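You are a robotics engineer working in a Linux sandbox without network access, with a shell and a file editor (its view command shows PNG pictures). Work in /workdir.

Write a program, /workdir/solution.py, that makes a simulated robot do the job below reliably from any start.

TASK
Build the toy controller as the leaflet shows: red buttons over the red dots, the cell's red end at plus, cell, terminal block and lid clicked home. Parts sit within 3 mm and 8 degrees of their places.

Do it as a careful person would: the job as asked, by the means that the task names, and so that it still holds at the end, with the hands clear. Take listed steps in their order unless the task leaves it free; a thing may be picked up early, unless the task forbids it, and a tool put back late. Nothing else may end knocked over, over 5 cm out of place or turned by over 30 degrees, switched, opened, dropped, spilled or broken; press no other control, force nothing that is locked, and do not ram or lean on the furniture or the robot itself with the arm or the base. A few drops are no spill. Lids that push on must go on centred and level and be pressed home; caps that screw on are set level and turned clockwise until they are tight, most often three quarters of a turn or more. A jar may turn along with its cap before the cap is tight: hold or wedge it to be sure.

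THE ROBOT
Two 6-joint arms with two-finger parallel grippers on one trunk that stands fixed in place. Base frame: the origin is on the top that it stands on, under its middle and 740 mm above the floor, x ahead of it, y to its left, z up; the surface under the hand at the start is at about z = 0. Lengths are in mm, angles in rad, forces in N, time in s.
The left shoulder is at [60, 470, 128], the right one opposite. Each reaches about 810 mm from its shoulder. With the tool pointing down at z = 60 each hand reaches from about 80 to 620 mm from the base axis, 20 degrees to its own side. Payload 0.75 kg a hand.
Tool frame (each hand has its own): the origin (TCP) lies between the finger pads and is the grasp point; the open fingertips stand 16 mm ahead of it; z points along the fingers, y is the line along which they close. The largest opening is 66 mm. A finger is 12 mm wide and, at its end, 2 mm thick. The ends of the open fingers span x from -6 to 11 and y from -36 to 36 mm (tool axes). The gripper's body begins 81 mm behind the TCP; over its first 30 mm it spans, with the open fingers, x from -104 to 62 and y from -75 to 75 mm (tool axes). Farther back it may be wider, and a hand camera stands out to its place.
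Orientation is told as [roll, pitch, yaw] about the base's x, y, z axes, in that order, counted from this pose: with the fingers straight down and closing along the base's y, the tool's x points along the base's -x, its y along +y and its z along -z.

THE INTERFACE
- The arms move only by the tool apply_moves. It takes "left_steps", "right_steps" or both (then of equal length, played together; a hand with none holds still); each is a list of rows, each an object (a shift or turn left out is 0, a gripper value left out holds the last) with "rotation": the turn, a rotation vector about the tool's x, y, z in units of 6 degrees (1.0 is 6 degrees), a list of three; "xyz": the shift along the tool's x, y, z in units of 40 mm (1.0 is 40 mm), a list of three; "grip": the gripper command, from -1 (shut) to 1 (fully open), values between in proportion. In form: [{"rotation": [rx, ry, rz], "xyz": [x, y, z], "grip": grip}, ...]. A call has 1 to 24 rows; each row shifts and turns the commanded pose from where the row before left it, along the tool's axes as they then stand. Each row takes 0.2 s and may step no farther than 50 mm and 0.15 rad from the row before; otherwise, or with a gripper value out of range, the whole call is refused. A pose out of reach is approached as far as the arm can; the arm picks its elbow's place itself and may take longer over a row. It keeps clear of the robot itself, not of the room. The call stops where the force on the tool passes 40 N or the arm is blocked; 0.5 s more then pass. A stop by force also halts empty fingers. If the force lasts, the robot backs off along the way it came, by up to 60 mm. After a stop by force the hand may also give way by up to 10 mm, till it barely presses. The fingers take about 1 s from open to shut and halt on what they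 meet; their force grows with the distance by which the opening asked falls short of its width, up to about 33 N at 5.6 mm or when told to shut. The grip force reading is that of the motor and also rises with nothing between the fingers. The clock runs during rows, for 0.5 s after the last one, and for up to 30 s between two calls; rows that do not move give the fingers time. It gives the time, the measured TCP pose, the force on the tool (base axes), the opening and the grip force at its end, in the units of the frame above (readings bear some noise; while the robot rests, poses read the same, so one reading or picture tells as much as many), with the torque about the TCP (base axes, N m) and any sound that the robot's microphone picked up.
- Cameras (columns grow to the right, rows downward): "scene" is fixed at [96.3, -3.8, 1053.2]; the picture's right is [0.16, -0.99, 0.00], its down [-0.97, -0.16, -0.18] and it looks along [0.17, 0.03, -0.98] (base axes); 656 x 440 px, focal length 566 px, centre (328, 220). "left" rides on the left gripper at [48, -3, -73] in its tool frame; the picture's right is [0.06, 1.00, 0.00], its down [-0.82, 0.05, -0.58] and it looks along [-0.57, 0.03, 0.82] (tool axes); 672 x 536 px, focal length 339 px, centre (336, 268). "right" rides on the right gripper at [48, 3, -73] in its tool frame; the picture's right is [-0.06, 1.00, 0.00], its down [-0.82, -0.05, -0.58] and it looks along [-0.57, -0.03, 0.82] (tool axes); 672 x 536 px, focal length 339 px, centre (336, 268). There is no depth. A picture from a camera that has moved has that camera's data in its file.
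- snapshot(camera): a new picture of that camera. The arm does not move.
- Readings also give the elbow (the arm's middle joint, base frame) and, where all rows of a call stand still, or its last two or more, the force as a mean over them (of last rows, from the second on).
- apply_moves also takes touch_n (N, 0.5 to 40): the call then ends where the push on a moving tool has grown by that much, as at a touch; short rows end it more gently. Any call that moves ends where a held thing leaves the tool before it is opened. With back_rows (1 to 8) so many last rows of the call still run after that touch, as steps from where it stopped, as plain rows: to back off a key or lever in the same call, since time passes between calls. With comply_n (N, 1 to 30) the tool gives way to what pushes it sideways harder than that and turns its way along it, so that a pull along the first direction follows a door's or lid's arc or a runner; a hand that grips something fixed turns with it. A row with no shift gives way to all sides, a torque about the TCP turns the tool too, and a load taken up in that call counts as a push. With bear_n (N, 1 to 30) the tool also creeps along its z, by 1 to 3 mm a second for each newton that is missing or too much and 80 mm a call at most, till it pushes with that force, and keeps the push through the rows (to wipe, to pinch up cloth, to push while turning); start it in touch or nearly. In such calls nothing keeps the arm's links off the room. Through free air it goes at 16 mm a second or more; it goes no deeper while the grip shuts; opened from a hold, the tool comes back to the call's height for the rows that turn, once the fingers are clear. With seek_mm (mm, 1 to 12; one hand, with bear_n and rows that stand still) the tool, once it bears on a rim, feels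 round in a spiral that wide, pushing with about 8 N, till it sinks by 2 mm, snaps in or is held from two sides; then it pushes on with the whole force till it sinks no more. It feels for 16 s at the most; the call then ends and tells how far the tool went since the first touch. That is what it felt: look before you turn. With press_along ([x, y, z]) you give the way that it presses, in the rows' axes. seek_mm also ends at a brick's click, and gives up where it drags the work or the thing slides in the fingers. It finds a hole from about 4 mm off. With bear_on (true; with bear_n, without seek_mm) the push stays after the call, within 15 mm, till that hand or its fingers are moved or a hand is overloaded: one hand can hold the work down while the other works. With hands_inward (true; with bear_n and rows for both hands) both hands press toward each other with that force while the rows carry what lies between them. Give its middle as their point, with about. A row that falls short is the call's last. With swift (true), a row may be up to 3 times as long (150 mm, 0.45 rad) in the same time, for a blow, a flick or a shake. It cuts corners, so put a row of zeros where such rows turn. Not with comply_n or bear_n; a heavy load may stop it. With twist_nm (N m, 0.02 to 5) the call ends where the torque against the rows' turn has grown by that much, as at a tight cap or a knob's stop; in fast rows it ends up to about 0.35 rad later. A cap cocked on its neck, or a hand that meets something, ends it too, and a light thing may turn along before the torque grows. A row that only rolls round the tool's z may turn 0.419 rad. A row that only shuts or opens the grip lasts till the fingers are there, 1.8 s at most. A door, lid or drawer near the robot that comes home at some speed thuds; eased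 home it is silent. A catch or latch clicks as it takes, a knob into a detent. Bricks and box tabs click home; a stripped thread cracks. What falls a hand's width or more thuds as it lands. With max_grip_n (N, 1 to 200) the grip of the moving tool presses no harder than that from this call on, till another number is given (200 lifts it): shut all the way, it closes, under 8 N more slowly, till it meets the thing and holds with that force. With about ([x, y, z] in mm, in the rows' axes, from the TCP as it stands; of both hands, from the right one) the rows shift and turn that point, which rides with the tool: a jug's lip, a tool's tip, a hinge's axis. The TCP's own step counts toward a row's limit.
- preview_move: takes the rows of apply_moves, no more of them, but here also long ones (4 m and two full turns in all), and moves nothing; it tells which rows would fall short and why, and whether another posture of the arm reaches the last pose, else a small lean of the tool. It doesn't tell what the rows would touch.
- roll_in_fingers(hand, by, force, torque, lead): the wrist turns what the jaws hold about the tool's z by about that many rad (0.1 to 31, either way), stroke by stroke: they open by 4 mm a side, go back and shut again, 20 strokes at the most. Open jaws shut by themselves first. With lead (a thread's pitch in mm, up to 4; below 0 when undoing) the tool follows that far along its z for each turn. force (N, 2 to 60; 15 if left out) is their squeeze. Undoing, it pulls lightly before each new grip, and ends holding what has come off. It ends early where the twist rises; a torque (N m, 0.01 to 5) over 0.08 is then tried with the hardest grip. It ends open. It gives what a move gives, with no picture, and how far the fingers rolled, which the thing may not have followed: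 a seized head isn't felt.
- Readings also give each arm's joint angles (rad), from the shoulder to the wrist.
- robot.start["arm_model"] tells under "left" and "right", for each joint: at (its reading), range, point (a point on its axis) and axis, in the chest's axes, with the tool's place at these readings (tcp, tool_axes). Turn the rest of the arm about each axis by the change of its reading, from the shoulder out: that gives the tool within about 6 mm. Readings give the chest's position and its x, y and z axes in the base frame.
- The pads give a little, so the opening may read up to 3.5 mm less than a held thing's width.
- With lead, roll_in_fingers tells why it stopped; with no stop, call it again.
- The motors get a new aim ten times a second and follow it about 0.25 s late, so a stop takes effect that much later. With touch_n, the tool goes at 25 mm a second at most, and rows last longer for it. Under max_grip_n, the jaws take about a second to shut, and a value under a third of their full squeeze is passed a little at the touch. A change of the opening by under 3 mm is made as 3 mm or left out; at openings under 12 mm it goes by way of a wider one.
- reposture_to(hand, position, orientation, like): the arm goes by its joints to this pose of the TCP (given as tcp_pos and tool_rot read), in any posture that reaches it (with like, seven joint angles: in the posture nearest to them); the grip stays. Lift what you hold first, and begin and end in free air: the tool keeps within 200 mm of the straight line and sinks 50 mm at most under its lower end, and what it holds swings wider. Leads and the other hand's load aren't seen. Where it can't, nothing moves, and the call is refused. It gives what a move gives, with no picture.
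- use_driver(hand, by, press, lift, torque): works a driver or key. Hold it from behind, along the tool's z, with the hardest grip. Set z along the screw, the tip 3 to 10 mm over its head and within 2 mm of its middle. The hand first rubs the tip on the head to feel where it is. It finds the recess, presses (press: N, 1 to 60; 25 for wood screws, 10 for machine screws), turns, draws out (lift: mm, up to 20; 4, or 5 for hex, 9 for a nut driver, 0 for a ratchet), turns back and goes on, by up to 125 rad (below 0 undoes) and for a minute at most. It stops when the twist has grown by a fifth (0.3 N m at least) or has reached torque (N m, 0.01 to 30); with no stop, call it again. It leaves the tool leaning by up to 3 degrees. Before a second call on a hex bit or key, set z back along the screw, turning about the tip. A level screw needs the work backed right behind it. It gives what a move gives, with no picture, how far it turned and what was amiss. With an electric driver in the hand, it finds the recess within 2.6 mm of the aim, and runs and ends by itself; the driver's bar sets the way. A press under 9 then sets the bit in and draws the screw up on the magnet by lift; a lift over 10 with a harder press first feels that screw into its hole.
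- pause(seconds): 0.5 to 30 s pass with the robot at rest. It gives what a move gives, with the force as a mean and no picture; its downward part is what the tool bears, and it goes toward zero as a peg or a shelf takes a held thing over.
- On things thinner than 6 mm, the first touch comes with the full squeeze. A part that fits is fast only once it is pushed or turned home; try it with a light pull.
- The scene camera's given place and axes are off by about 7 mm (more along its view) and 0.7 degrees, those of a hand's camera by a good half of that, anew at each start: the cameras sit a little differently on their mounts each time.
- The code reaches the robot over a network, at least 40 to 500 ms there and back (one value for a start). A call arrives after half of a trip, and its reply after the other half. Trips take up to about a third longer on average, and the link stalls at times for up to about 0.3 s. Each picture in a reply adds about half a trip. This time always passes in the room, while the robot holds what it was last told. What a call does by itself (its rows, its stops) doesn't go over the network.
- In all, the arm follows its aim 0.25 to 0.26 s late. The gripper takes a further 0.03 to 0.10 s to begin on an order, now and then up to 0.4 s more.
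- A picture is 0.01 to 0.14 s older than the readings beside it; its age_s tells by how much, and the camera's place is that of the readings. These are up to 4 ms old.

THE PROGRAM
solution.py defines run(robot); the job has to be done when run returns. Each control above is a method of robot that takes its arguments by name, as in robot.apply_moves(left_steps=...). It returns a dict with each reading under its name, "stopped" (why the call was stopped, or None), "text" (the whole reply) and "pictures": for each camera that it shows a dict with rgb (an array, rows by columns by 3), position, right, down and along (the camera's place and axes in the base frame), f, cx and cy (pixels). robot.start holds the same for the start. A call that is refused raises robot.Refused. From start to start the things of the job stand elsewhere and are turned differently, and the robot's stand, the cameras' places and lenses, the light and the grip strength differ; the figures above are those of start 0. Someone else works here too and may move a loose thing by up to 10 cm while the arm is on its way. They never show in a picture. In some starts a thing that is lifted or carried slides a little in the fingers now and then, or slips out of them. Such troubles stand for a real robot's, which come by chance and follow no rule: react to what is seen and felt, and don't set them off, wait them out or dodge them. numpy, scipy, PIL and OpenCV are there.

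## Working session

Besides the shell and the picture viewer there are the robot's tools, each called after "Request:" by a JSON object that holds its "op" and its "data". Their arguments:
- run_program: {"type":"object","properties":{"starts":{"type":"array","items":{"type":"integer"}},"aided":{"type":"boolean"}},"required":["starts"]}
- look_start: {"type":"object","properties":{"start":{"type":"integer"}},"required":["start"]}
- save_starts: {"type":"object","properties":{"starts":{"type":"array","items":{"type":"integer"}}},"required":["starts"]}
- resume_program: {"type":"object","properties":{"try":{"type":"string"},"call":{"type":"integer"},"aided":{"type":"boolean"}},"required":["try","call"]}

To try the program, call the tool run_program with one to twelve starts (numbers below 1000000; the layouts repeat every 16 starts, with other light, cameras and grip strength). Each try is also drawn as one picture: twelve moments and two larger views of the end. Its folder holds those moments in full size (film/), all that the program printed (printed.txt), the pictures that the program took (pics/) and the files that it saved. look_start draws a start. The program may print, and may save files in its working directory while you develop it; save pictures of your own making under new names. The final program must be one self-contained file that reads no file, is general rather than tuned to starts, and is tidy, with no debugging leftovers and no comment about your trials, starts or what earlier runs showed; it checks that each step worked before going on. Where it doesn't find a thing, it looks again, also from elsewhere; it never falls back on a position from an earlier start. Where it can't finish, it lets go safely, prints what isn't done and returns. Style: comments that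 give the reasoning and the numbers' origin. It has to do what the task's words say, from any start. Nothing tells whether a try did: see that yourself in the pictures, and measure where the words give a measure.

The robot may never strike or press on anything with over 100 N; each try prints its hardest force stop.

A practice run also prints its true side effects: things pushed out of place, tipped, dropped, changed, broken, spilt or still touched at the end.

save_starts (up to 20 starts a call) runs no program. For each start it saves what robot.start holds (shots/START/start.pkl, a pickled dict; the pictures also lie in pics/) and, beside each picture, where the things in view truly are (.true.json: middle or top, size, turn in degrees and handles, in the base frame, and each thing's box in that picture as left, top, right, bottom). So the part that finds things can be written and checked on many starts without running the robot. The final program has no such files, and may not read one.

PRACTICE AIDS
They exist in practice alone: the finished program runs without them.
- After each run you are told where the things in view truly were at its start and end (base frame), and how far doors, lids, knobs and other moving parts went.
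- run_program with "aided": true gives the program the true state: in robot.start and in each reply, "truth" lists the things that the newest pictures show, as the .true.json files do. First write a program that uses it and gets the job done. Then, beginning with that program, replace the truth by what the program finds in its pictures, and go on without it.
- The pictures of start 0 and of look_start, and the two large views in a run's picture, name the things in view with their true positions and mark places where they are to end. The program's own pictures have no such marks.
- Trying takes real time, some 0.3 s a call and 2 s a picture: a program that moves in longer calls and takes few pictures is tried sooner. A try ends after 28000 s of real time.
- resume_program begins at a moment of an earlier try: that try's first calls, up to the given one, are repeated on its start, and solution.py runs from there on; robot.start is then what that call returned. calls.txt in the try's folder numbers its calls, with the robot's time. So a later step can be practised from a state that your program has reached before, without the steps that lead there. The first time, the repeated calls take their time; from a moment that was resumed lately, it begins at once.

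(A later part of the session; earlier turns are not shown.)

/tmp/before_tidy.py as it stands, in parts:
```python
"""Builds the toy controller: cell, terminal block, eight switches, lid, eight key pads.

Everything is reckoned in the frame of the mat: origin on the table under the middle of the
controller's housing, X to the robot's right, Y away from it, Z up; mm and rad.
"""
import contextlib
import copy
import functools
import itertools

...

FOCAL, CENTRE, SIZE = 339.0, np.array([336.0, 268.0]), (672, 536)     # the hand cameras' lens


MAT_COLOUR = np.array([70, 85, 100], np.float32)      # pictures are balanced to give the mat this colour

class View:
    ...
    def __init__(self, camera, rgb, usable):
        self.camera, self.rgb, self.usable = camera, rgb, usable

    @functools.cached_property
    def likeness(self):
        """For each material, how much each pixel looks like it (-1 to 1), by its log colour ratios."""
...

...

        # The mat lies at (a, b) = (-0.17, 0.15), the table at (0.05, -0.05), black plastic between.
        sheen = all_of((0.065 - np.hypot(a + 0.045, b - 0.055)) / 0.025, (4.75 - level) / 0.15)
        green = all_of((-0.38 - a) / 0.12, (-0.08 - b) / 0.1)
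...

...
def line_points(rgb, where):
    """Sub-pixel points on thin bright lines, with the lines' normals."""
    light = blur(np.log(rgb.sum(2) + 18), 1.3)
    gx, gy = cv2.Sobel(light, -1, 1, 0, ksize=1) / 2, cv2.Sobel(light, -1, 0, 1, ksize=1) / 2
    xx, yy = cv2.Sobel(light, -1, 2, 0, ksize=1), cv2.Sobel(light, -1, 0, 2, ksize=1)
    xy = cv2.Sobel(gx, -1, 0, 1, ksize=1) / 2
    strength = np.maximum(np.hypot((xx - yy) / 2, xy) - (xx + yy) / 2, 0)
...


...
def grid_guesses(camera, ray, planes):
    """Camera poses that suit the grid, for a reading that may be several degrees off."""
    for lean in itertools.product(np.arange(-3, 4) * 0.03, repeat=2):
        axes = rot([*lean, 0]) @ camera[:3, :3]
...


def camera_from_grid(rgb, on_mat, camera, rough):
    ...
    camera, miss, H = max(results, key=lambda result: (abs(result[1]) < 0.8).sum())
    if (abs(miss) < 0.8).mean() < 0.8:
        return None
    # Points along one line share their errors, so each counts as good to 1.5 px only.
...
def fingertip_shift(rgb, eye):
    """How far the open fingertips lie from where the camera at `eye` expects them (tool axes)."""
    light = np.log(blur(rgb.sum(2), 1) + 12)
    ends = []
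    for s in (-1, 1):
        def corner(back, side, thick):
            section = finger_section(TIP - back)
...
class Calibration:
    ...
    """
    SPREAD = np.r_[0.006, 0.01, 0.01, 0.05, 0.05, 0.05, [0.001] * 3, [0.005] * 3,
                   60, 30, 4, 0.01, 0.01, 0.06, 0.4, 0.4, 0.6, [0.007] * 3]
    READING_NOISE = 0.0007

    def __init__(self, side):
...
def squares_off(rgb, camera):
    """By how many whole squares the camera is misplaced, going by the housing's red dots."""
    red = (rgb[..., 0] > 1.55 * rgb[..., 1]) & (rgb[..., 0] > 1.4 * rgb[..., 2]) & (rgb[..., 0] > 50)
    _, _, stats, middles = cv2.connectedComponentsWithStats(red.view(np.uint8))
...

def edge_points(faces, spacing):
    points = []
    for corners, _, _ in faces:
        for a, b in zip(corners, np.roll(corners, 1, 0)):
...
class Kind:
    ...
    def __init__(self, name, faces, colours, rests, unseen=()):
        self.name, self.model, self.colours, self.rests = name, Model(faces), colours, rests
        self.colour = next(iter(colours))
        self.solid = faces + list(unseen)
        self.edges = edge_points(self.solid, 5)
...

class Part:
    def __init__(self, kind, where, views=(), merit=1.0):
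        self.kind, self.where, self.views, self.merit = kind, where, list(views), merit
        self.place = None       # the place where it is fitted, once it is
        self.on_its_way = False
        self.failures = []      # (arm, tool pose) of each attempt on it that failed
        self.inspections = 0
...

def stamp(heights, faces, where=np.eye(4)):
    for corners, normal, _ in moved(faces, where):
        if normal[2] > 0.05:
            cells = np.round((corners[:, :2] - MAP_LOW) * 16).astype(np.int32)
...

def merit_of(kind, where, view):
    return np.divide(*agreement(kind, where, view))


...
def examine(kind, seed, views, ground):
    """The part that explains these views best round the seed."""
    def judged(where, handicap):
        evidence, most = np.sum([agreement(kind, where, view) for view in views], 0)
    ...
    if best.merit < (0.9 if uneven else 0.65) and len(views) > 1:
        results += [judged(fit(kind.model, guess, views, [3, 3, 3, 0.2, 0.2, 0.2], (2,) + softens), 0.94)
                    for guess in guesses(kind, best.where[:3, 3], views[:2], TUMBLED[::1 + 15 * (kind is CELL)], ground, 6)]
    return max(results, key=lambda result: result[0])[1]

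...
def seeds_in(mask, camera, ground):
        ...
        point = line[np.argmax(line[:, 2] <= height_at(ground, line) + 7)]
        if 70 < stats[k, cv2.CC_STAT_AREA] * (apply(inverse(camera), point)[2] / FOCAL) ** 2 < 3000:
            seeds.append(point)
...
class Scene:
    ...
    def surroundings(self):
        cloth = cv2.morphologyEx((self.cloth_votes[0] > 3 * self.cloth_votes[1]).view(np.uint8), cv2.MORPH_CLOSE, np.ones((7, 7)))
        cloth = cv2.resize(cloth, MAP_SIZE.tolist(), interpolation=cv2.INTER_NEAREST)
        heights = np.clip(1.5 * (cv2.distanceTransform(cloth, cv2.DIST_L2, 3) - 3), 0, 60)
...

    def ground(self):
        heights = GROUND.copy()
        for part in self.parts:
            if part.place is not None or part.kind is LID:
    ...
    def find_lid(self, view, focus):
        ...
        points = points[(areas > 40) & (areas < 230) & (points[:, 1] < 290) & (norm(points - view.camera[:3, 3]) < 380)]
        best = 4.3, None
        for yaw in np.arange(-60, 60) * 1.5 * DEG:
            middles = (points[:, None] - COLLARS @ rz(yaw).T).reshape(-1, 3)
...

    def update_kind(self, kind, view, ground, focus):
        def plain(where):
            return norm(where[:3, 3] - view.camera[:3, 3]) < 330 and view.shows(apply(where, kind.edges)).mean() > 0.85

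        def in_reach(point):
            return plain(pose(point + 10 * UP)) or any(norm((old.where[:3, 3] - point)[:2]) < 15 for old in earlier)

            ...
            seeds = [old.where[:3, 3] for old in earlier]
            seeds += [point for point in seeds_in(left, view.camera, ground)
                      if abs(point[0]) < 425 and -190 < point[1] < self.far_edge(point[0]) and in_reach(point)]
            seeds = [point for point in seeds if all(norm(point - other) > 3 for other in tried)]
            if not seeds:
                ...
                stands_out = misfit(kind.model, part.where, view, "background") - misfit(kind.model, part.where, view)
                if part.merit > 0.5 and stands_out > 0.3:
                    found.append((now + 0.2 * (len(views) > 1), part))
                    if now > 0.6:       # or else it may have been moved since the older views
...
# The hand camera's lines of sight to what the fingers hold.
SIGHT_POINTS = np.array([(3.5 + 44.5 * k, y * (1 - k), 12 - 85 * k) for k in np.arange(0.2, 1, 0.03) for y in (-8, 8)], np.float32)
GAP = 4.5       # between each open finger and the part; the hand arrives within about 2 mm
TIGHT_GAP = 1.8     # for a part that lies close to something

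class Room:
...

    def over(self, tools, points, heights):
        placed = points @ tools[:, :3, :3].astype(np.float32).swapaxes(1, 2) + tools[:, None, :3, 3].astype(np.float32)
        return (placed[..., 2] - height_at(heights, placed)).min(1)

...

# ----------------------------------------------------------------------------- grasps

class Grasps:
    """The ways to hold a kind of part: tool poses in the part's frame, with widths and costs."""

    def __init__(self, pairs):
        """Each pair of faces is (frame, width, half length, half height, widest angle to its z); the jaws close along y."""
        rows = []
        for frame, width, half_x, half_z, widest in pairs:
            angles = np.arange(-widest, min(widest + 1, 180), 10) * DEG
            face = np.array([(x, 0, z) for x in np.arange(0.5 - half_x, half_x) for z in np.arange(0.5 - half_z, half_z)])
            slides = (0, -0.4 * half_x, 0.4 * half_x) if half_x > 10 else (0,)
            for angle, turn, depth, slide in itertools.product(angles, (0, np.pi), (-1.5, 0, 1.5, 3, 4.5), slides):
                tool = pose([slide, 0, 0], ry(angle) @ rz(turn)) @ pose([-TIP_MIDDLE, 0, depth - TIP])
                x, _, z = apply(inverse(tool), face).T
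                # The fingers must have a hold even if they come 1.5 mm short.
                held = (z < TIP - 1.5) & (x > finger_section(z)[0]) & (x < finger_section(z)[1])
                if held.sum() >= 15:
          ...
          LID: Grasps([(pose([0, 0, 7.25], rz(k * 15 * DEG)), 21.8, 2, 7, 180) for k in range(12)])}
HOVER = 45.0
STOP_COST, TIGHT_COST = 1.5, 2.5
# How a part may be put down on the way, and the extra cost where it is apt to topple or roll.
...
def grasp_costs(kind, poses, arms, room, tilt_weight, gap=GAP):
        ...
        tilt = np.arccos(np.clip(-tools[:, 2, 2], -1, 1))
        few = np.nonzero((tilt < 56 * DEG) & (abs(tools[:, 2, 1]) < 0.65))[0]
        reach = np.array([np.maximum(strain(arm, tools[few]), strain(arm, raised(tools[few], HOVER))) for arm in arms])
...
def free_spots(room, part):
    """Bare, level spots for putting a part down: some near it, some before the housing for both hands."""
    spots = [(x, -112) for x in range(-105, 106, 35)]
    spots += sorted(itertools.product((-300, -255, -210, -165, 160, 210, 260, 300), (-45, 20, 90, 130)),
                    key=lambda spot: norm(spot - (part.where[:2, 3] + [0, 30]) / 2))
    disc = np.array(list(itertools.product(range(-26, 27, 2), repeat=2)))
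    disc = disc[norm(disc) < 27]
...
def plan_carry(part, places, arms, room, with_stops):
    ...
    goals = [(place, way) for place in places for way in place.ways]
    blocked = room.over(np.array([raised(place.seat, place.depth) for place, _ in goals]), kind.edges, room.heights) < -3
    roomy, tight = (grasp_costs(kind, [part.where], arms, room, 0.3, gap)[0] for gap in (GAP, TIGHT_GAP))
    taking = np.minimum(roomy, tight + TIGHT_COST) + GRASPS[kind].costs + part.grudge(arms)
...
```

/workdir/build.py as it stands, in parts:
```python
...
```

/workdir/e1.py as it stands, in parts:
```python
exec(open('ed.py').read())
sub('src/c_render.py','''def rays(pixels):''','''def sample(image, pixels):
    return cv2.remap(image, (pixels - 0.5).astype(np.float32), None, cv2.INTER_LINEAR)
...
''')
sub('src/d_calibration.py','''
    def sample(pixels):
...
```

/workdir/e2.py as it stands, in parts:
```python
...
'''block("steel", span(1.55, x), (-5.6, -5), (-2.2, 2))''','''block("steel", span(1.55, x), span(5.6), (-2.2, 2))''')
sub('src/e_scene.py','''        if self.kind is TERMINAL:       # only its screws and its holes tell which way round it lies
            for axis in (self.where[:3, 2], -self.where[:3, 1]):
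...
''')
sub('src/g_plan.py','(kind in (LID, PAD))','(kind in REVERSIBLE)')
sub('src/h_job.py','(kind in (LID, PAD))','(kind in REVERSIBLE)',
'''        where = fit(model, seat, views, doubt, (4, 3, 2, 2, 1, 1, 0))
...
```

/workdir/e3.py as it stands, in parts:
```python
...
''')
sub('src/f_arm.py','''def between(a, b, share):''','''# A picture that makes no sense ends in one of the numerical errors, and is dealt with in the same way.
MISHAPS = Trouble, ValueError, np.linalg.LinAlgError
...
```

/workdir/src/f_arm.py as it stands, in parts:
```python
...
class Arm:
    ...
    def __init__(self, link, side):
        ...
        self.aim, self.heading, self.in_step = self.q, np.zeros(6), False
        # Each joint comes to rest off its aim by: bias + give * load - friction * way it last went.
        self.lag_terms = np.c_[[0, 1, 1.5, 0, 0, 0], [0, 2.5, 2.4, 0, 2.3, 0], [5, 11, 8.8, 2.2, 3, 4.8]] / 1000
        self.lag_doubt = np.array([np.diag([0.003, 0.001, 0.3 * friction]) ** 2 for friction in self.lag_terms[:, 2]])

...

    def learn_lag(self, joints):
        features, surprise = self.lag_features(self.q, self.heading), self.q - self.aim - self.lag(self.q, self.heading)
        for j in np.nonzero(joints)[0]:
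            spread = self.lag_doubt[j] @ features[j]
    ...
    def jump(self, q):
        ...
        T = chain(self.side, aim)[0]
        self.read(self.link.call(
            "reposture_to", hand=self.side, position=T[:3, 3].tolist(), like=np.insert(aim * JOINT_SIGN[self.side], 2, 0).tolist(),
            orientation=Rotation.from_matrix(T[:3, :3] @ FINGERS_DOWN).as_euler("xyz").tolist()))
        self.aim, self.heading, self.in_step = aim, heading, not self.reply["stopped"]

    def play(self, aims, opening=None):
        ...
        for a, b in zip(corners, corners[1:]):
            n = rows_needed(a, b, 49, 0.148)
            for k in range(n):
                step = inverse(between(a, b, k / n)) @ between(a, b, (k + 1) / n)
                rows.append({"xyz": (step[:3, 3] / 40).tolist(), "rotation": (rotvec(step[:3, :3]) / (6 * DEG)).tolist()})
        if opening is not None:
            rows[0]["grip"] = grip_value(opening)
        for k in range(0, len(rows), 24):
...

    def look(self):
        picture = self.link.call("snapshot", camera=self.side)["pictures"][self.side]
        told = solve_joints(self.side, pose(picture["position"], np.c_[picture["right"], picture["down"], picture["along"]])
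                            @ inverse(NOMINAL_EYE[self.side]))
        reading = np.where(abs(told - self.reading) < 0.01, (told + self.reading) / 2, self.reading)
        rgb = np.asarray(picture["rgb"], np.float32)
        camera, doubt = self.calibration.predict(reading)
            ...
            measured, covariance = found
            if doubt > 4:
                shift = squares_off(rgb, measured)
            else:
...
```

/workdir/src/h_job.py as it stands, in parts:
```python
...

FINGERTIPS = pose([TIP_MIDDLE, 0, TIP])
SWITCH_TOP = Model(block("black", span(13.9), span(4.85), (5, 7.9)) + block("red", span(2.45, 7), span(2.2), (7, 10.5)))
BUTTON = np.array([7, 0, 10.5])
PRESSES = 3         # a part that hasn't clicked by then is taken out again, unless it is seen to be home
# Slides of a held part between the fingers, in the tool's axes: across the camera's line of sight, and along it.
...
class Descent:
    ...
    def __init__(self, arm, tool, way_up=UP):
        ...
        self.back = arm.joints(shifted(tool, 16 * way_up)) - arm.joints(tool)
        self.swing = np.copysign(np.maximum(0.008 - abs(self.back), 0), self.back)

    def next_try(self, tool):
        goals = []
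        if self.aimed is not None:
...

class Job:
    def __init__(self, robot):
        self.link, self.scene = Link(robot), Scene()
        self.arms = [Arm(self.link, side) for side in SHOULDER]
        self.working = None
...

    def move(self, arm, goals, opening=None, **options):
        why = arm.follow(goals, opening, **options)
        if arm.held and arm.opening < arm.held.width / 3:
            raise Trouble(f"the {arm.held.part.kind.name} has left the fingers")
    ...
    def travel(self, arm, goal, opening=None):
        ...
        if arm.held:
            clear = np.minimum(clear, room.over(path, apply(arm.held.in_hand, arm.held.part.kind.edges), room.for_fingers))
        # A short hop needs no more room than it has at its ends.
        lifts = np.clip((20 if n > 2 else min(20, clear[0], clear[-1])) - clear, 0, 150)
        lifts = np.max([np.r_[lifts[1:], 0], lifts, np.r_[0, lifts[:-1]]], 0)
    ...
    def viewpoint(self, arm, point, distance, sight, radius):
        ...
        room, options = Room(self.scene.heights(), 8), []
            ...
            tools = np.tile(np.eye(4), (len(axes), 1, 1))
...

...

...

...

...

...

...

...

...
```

```bash
cd /workdir; cat > /tmp/e.py <<'E'
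exec(open('/workdir/ed.py').read())
sub('src/a_geometry.py','''"""Builds the toy controller: cell, terminal block, eight switches, lid, eight key pads.

''','''"""Builds the toy controller: cell, terminal block, eight switches, lid, eight key pads.

The arms' readings are off by millimetres and degrees, and the parts have half a millimetre of
play. So the hand cameras do the measuring: the grid on the mat gives a camera's true pose, and
from those poses each arm learns its own errors. Parts are found by matching renderings of their
shapes to the pictures. One that lies wrong way up, or out of reach of the arm that can fit it, is
put down on the way and taken anew. Each step of the leaflet is inspected before the next begins.

''')
sub('src/c_render.py',
'''the hand cameras' lens


MAT_COLOUR''','''the hand cameras' lens
MAT_COLOUR''',
'''        self.camera, self.rgb, self.usable = camera, rgb, usable
''','''        self.camera, self.rgb, self.usable = camera, rgb, usable
        self.doubt = 0.0        # of the camera's place (mm)
        self.evidence = {}      # for each kind of part, see Scene.weigh
''',
'''        # The mat lies at (a, b) = (-0.17, 0.15), the table at (0.05, -0.05), black plastic between.
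''','''        # Ratios don't change in shade. Each limit lies between a material's ratios and its neighbours':
        # the mat is at (a, b) = (-0.17, 0.15), the table at (0.05, -0.05), black plastic between them.
''',
'''    """Sub-pixel points on thin bright lines, with the lines' normals."""
''','''    """Sub-pixel points on thin bright lines, with the lines' normals.

    Across a line the light curves more than the cameras' grain makes it do, and peaks within the pixel.
    """
''',
'''    """Camera poses that suit the grid, for a reading that may be several degrees off."""
''','''    """Camera poses that suit the grid, for a reading that may be 5 degrees and 15 % in height off."""
''',
'''    if (abs(miss) < 0.8).mean() < 0.8:
''','''    if (abs(miss) < 0.8).mean() < 0.8:      # at the right pose nearly all points lie on their lines
''')
sub('src/d_calibration.py','''    SPREAD = np.r_[''','''    # How far each may be off (mm, rad), in that order. The task tells of 2 to 6 degrees at the hand,
    # which is mostly the wrist's; the robot's stand varies most along the mat.
    SPREAD = np.r_[''',
'''    READING_NOISE = 0.0007
''','''    READING_NOISE = 0.0007      # the scatter of a joint's reading (rad)
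''',
'''    """How far the open fingertips lie from where the camera at `eye` expects them (tool axes)."""
''','''    """How far the open fingertips lie from where the camera at `eye` expects them (tool axes).

    The mount may be off by several mm, so shifts of up to 12 mm are tried, in ever finer steps.
    """
''',
'''    """By how many whole squares the camera is misplaced, going by the housing's red dots."""
''','''    """By how many whole squares the camera is misplaced. Four of the housing's red dots must agree."""
''')
sub('src/e_scene.py',
'''        self.name, self.model, self.colours, self.rests = name, Model(faces), colours, rests
        self.colour = next(iter(colours))
''','''        self.name, self.model, self.colours = name, Model(faces), colours
''',
'''class Part:
    def __init__''','''class Part:
    """One part on the table, with the views that gave its pose."""

    def __init__''',
'''        self.on_its_way = False
''','''        self.on_its_way = False     # it has been put down to be taken anew
''',
'''def edge_points(faces, spacing):
''','''def edge_points(faces, spacing):
    """Points along all edges of a shape, for testing what it touches."""
''',
'''def stamp(heights, faces, where=np.eye(4)):
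''','''def stamp(heights, faces, where=np.eye(4)):
    """Raises the height map to the top of a shape."""
''',
'''def merit_of(kind, where, view):
''','''def merit_of(kind, where, view):
    """From -1 to 1. A true pose gets about 0.8, since edges blur; empty ground gets less than 0."""
''',
'''    """The part that explains these views best round the seed."""
''','''    """The part that explains these views best round the seed: lying flat, or else leaning on something."""
''',
'''        results += [judged(fit(kind.model, guess, views, [3, 3, 3, 0.2, 0.2, 0.2], (2,) + softens), 0.94)
                    for guess in guesses(kind, best.where[:3, 3], views[:2], TUMBLED[::1 + 15 * (kind is CELL)], ground, 6)]
''','''        tumbled = TUMBLED[::1 + 15 * (kind is CELL)]        # the round cell has no turn about its length
        # A free pose always fits a little better than one that lies flat, hence the handicap.
        results += [judged(fit(kind.model, guess, views, [3, 3, 3, 0.2, 0.2, 0.2], (2,) + softens), 0.94)
                    for guess in guesses(kind, best.where[:3, 3], views[:2], tumbled, ground, 6)]
''',
'''        if 70 < stats[k, cv2.CC_STAT_AREA] *''','''        # The smallest face of any part has about 100 mm2.
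        if 70 < stats[k, cv2.CC_STAT_AREA] *''',
'''        cloth = cv2.morphologyEx((self.cloth_votes[0] > 3 * self.cloth_votes[1]).view(np.uint8), cv2.MORPH_CLOSE, np.ones((7, 7)))
''','''        """Heights of what stands round the mat. A crumpled cloth is taken to rise steeply from its rim."""
        cloth = (self.cloth_votes[0] > 3 * self.cloth_votes[1]).view(np.uint8)
        cloth = cv2.morphologyEx(cloth, cv2.MORPH_CLOSE, np.ones((7, 7)))
''',
'''    def ground(self):
''','''    def ground(self):
        """Heights of all that a loose part may lie on."""
''',
'''        best = 4.3, None
''','''        best = 4.3, None        # five collars must agree on the lid's middle
''',
'''    def update_kind(self, kind, view, ground, focus):
        def plain(where):
''','''    def update_kind(self, kind, view, ground, focus):
        """Drops the parts that the view belies, and examines whatever colour is then left unexplained."""
        def plain(where):       # beyond 330 mm a pixel is wider than a millimetre
''',
'''        def in_reach(point):
''','''        def worth_a_look(point):
            if not (abs(point[0]) < 425 and -190 < point[1] < self.far_edge(point[0])):       # cables lie beyond
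                return False
''',
'''            seeds += [point for point in seeds_in(left, view.camera, ground)
                      if abs(point[0]) < 425 and -190 < point[1] < self.far_edge(point[0]) and in_reach(point)]
''','''            seeds += filter(worth_a_look, seeds_in(left, view.camera, ground))
''',
'''                if part.merit > 0.5 and stands_out > 0.3:
''','''                if part.merit > 0.5 and stands_out > 0.3:       # a shadow may have the colour, but not the edges
''')
sub('src/f_arm.py',
'''        self.read(self.link.call(
            "reposture_to", hand=self.side, position=T[:3, 3].tolist(), like=np.insert(aim * JOINT_SIGN[self.side], 2, 0).tolist(),
            orientation=Rotation.from_matrix(T[:3, :3] @ FINGERS_DOWN).as_euler("xyz").tolist()))
''','''        self.read(self.link.call("reposture_to", hand=self.side, position=T[:3, 3].tolist(),
                                 orientation=Rotation.from_matrix(T[:3, :3] @ FINGERS_DOWN).as_euler("xyz").tolist(),
                                 like=np.insert(aim * JOINT_SIGN[self.side], 2, 0).tolist()))
''',
'''            n = rows_needed(a, b, 49, 0.148)
''','''            n = rows_needed(a, b, 49, 0.148)        # a row may step 50 mm and 0.15 rad
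''',
'''                rows.append({"xyz": (step[:3, 3] / 40).tolist(), "rotation": (rotvec(step[:3, :3]) / (6 * DEG)).tolist()})
''','''                rows.append({"xyz": (step[:3, 3] / 40).tolist(),
                             "rotation": (rotvec(step[:3, :3]) / (6 * DEG)).tolist()})
''',
'''        # Each joint comes to rest off its aim by: bias + give * load - friction * way it last went.
''','''        # Each joint comes to rest off its aim by: bias + give * load - friction * way it last went.
        # These are typical values for this kind of arm; every free move refines them.
''',
'''    def learn_lag(self, joints):
''','''    def learn_lag(self, joints):
        """A Kalman step on the lag of these joints; stick-slip scatters each by about 2 mrad."""
''',
'''    def look(self):
        picture = self.link.call("snapshot", camera=self.side)["pictures"][self.side]
        told = solve_joints(self.side, pose(picture["position"], np.c_[picture["right"], picture["down"], picture["along"]])
                            @ inverse(NOMINAL_EYE[self.side]))
''','''    def look(self):
        """Takes a picture. If it shows the grid, that gives the camera's pose and adds to the calibration."""
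        picture = self.link.call("snapshot", camera=self.side)["pictures"][self.side]
        told = pose(picture["position"], np.c_[picture["right"], picture["down"], picture["along"]])
        told = solve_joints(self.side, told @ inverse(NOMINAL_EYE[self.side]))
''',
'''            if doubt > 4:
''','''            if doubt > 4:       # the readings can't yet tell one square from the next
''')
sub('src/g_plan.py',
'''SIGHT_POINTS = np.array([(3.5 + 44.5 * k, y * (1 - k), 12 - 85 * k) for k in np.arange(0.2, 1, 0.03) for y in (-8, 8)], np.float32)
''','''SIGHT_POINTS = np.array([(3.5 + 44.5 * k, y * (1 - k), 12 - 85 * k)
                         for k in np.arange(0.2, 1, 0.03) for y in (-8, 8)], np.float32)
''',
'''GAP = 4.5       # between''','''GAP = 4.5           # between''',
'''    def over(self, tools, points, heights):
''','''    def over(self, tools, points, heights):
        """For each pose, the least height of its points over the map."""
''',
'''# ----------------------------------------------------------------------------- grasps

''','''# ----------------------------------------------------------------------------- grasps
# Costs only rank the choices. One unit is a marked drawback, such as a joint at its limit.

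''',
'''        """Each pair of faces is (frame, width, half length, half height, widest angle to its z); the jaws close along y."""
''','''        """A pair of faces is (frame, width along y, half length, half height, widest angle of the hand to z)."""
''',
'''            face = np.array([(x, 0, z) for x in np.arange(0.5 - half_x, half_x) for z in np.arange(0.5 - half_z, half_z)])
''','''            face = np.array([(x, 0, z) for x in np.arange(0.5 - half_x, half_x)
                             for z in np.arange(0.5 - half_z, half_z)])
''',
'''                # The fingers must have a hold even if they come 1.5 mm short.
''','''                # The fingers must have a hold on 15 mm2 even if they come 1.5 mm short.
''',
'''HOVER = 45.0
''','''HOVER = 45.0        # from this high the camera sees a part clear of the open fingers
''',
'''        few = np.nonzero((tilt < 56 * DEG)''','''        # Leaning more than this, the hand's body comes down to the table.
        few = np.nonzero((tilt < 56 * DEG)''',
'''    """Bare, level spots for putting a part down: some near it, some before the housing for both hands."""
''','''    """Bare, level spots for putting a part down: some near it, some before the housing for both hands.

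    A disc of 27 mm holds any part but the lid, with the open fingers beside it.
    """
''',
'''    blocked = room.over(np.array([raised(place.seat, place.depth) for place, _ in goals]), kind.edges, room.heights) < -3
''','''    at_rims = np.array([raised(place.seat, place.depth) for place, _ in goals])
    blocked = room.over(at_rims, kind.edges, room.heights) < -3
''',
'''        for _ in range(3):
            rest_of_way''','''        for _ in range(3):      # each round allows for one stop more
            rest_of_way''')
sub('src/h_job.py',
'''FINGERTIPS = pose([TIP_MIDDLE, 0, TIP])
SWITCH_TOP = Model(block("black", span(13.9), span(4.85), (5, 7.9)) + block("red", span(2.45, 7), span(2.2), (7, 10.5)))
''','''FINGERTIPS = pose([TIP_MIDDLE, 0, TIP])
SWITCH_TOP = Model(block("black", span(13.9), span(4.85), (5, 7.9))
                   + block("red", span(2.45, 7), span(2.2), (7, 10.5)))
''',
'''        self.swing = np.copysign(np.maximum(0.008 - abs(self.back), 0), self.back)

    def next_try(self, tool):
''','''        # It takes about 8 mrad for a joint to break free and slide steadily.
        self.swing = np.copysign(np.maximum(0.008 - abs(self.back), 0), self.back)

    def next_try(self, tool):
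        """The joint readings to pass through. Later tries trim off less of the error, as more of it is chance."""
''',
'''class Job:
    def __init__''','''class Job:
    """The whole job. One arm works at a time, while the other is parked."""

    def __init__''',
'''    def move(self, arm, goals, opening=None, **options):
''','''    def move(self, arm, goals, opening=None, **options):
        """Follows the goals, and checks that the arm got there and still has its part."""
''',
'''            clear = np.minimum(clear, room.over(path, apply(arm.held.in_hand, arm.held.part.kind.edges), room.for_fingers))
        # A short hop needs no more room than it has at its ends.
''','''            load = apply(arm.held.in_hand, arm.held.part.kind.edges)
            clear = np.minimum(clear, room.over(path, load, room.for_fingers))
        # 20 mm cover the arm's sag and sway; a short hop needs no more room than it has at its ends.
''',
'''        axes = np.array([rz(k * 15 * DEG) @ ry(pitch * DEG) @ FINGERS_DOWN for k in range(24) for pitch in range(-45, 46, 15)])
''','''        axes = np.array([rz(k * 15 * DEG) @ ry(pitch * DEG) @ FINGERS_DOWN
                         for k in range(24) for pitch in range(-45, 46, 15)])
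        # The fingertips stand in row 227 of the picture, so the point is put in a row above them.
''',
'''            tools[:, :3, :3], tools[:, :3, 3] = axes, point - share * distance * line - axes @ arm.calibration.eye[:3, 3]
''','''            tools[:, :3, :3] = axes
            tools[:, :3, 3] = point - share * distance * line - axes @ arm.calibration.eye[:3, 3]
''',
'''focus=None, radius=20):
''','''focus=None, radius=20):
        """Looks with the handier arm, and adds what it sees to the scene. Gives the view, or None."""
''',
'''                    self.look_at([arm], np.array([s * x, y, 15]) + shift, 250 - 20 * (round_ % 3), rot(shift / 150) @ -UP)
''','''                    self.look_at([arm], np.array([s * x, y, 15]) + shift, 250 - 20 * (round_ % 3),
                                 rot(shift / 150) @ -UP)
''',
'''    def choose(self, places):
''','''    def choose(self, places):
        """The best plan for any loose part. Stops are weighed only if no part goes straight in with ease."""
''',
'''    def take(self, plan, tool):
''','''    def take(self, plan, tool):
        """Comes down on the part, grips it, checks the hold by the opening and by eye, and lifts it."""
''',
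'''        where = self.see_grasped(plan, tool) if''','''        # The pads give, so the opening may read 3.5 mm less than the part's width.
        where = self.see_grasped(plan, tool) if''',
'''    def put_down(self, arm, where):
''','''    def put_down(self, arm, where):
        """Sets the held part on the ground at this pose, and looks how it has come to lie."""
''',
'''        hiding = [(part.kind.model, part.where) for part in self.scene.parts if part.place and (part.kind is PAD) == on_lid]
''','''        hiding = [(part.kind.model, part.where) for part in self.scene.parts
                  if part.place and (part.kind is PAD) == on_lid]
''',
'''            if abs(gaps[:, :2]).max() < 0.5 + 0.1 * k and''','''            # The lead-ins are 1 mm wide.
            if abs(gaps[:, :2]).max() < 0.5 + 0.1 * k and''',
'''    def insert(self, plan):
''','''    def insert(self, plan):
        """Carries the held part over the housing's walls, sets it in and lets go."""
''',
'''        model, doubt = (SWITCH_TOP, [2, 2, 3] + [FIXED] * 3) if part.kind is SWITCH else (part.kind.model, [1, 1, 2, 0.1, 0.1, 0.05])
        if part.kind is PAD:        # its small cap shows a lean poorly, and its collar allows little
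''','''        model, doubt = part.kind.model, [1, 1, 2, 0.1, 0.1, 0.05]
        if part.kind is SWITCH:     # its dark sides hardly show among its neighbours; its top tells how high it stands
            model, doubt = SWITCH_TOP, [2, 2, 3] + [FIXED] * 3
        if part.kind is PAD:        # its small cap shows a lean poorly, and its collar allows little
''',
'''        # A switch's dark sides hardly show among its neighbours; its top tells how high it stands.
''','',
'''        place, part.place = part.place, None
        part.where, seat, merit = self.see_fitted(part, place, views, [(other.kind.model, other.where) for other in neighbours])
''','''        others = [(other.kind.model, other.where) for other in neighbours]
        place, part.place = part.place, None
        part.where, seat, merit = self.see_fitted(part, place, views, others)
''',
'''        return part.clicked or merit > 0.4 and norm(error[:2]) < 2.8 and -2.5 < error[2] < high and norm(error[3:]) < askew
''','''        in_place = norm(error[:2]) < 2.8 and -2.5 < error[2] < high and norm(error[3:]) < askew
        return part.clicked or merit > 0.4 and in_place
''',
'''        """Looks at a step's parts from two sides. One that doesn't sit right, nor from two more, counts as loose again."""
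''','''        """Looks at a step's parts from two sides, or from four. One that doesn't sit right is loose again."""
''',
'''                views = [self.look_at(self.arms, middle, distance, unit(np.array(sight)), radius=45) for sight in sights]
''','''                views = [self.look_at(self.arms, middle, distance, unit(np.array(sight)), radius=45)
                         for sight in sights]
''',
'''                    unheard = [part for part in self.scene.parts
                               if part.place in step and part.place.clicks and not part.clicked and part.presses < PRESSES]
''','''                    unheard = [part for part in self.scene.parts if part.place in step
                               and part.place.clicks and not part.clicked and part.presses < PRESSES]
''',
'''    def work(self):
''','''    def work(self):
        """Gets both arms' bearings, finds the parts and follows the leaflet as far as it can."""
''')
E
python3 /tmp/e.py && python3 build.py && awk 'length>120{print FNR": "$0}' solution.py; python3 - <<'E'
import ast,difflib
def norm(p):
    t=ast.parse(open(p).read())
    for n in ast.walk(t):
        if isinstance(n,(ast.FunctionDef,ast.ClassDef,ast.Module)) and ast.get_docstring(n): n.body=n.body[1:]
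    return ast.unparse(t).split('\n')
for l in difflib.unified_diff(norm('/tmp/before_tidy.py'),norm('/workdir/solution.py'),n=0,lineterm=''):
    if not l.startswith('@@'): print(l[:210])
E
```

```text
2223 lines
--- 
+++ 
+        self.doubt = 0.0
+        self.evidence = {}
-        self.name, self.model, self.colours, self.rests = (name, Model(faces), colours, rests)
-        self.colour = next(iter(colours))
+        self.name, self.model, self.colours = (name, Model(faces), colours)
-        results += [judged(fit(kind.model, guess, views, [3, 3, 3, 0.2, 0.2, 0.2], (2,) + softens), 0.94) for guess in guesses(kind, best.where[:3, 3], views[:2], TUMBLED[::1 + 15 * (kind is CELL)], ground, 6)
+        tumbled = TUMBLED[::1 + 15 * (kind is CELL)]
+        results += [judged(fit(kind.model, guess, views, [3, 3, 3, 0.2, 0.2, 0.2], (2,) + softens), 0.94) for guess in guesses(kind, best.where[:3, 3], views[:2], tumbled, ground, 6)]
-        cloth = cv2.morphologyEx((self.cloth_votes[0] > 3 * self.cloth_votes[1]).view(np.uint8), cv2.MORPH_CLOSE, np.ones((7, 7)))
+        cloth = (self.cloth_votes[0] > 3 * self.cloth_votes[1]).view(np.uint8)
+        cloth = cv2.morphologyEx(cloth, cv2.MORPH_CLOSE, np.ones((7, 7)))
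-        def in_reach(point):
+        def worth_a_look(point):
+            if not (abs(point[0]) < 425 and -190 < point[1] < self.far_edge(point[0])):
+                return False
-            seeds += [point for point in seeds_in(left, view.camera, ground) if abs(point[0]) < 425 and -190 < point[1] < self.far_edge(point[0]) and in_reach(point)]
+            seeds += filter(worth_a_look, seeds_in(left, view.camera, ground))
-        self.read(self.link.call('reposture_to', hand=self.side, position=T[:3, 3].tolist(), like=np.insert(aim * JOINT_SIGN[self.side], 2, 0).tolist(), orientation=Rotation.from_matrix(T[:3, :3] @ FINGERS_DOW
+        self.read(self.link.call('reposture_to', hand=self.side, position=T[:3, 3].tolist(), orientation=Rotation.from_matrix(T[:3, :3] @ FINGERS_DOWN).as_euler('xyz').tolist(), like=np.insert(aim * JOINT_SIGN
-        told = solve_joints(self.side, pose(picture['position'], np.c_[picture['right'], picture['down'], picture['along']]) @ inverse(NOMINAL_EYE[self.side]))
+        told = pose(picture['position'], np.c_[picture['right'], picture['down'], picture['along']])
+        told = solve_joints(self.side, told @ inverse(NOMINAL_EYE[self.side]))
-    blocked = room.over(np.array([raised(place.seat, place.depth) for place, _ in goals]), kind.edges, room.heights) < -3
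+    at_rims = np.array([raised(place.seat, place.depth) for place, _ in goals])
+    blocked = room.over(at_rims, kind.edges, room.heights) < -3
-            clear = np.minimum(clear, room.over(path, apply(arm.held.in_hand, arm.held.part.kind.edges), room.for_fingers))
+            load = apply(arm.held.in_hand, arm.held.part.kind.edges)
+            clear = np.minimum(clear, room.over(path, load, room.for_fingers))
-            tools[:, :3, :3], tools[:, :3, 3] = (axes, point - share * distance * line - axes @ arm.calibration.eye[:3, 3])
+            tools[:, :3, :3] = axes
+            tools[:, :3, 3] = point - share * distance * line - axes @ arm.calibration.eye[:3, 3]
-        model, doubt = (SWITCH_TOP, [2, 2, 3] + [FIXED] * 3) if part.kind is SWITCH else (part.kind.model, [1, 1, 2, 0.1, 0.1, 0.05])
+        model, doubt = (part.kind.model, [1, 1, 2, 0.1, 0.1, 0.05])
+        if part.kind is SWITCH:
+            model, doubt = (SWITCH_TOP, [2, 2, 3] + [FIXED] * 3)
+        others = [(other.kind.model, other.where) for other in neighbours]
-        part.where, seat, merit = self.see_fitted(part, place, views, [(other.kind.model, other.where) for other in neighbours])
+        part.where, seat, merit = self.see_fitted(part, place, views, others)
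-        return part.clicked or (merit > 0.4 and norm(error[:2]) < 2.8 and (-2.5 < error[2] < high) and (norm(error[3:]) < askew))
+        in_place = norm(error[:2]) < 2.8 and -2.5 < error[2] < high and (norm(error[3:]) < askew)
+        return part.clicked or (merit > 0.4 and in_place)
```

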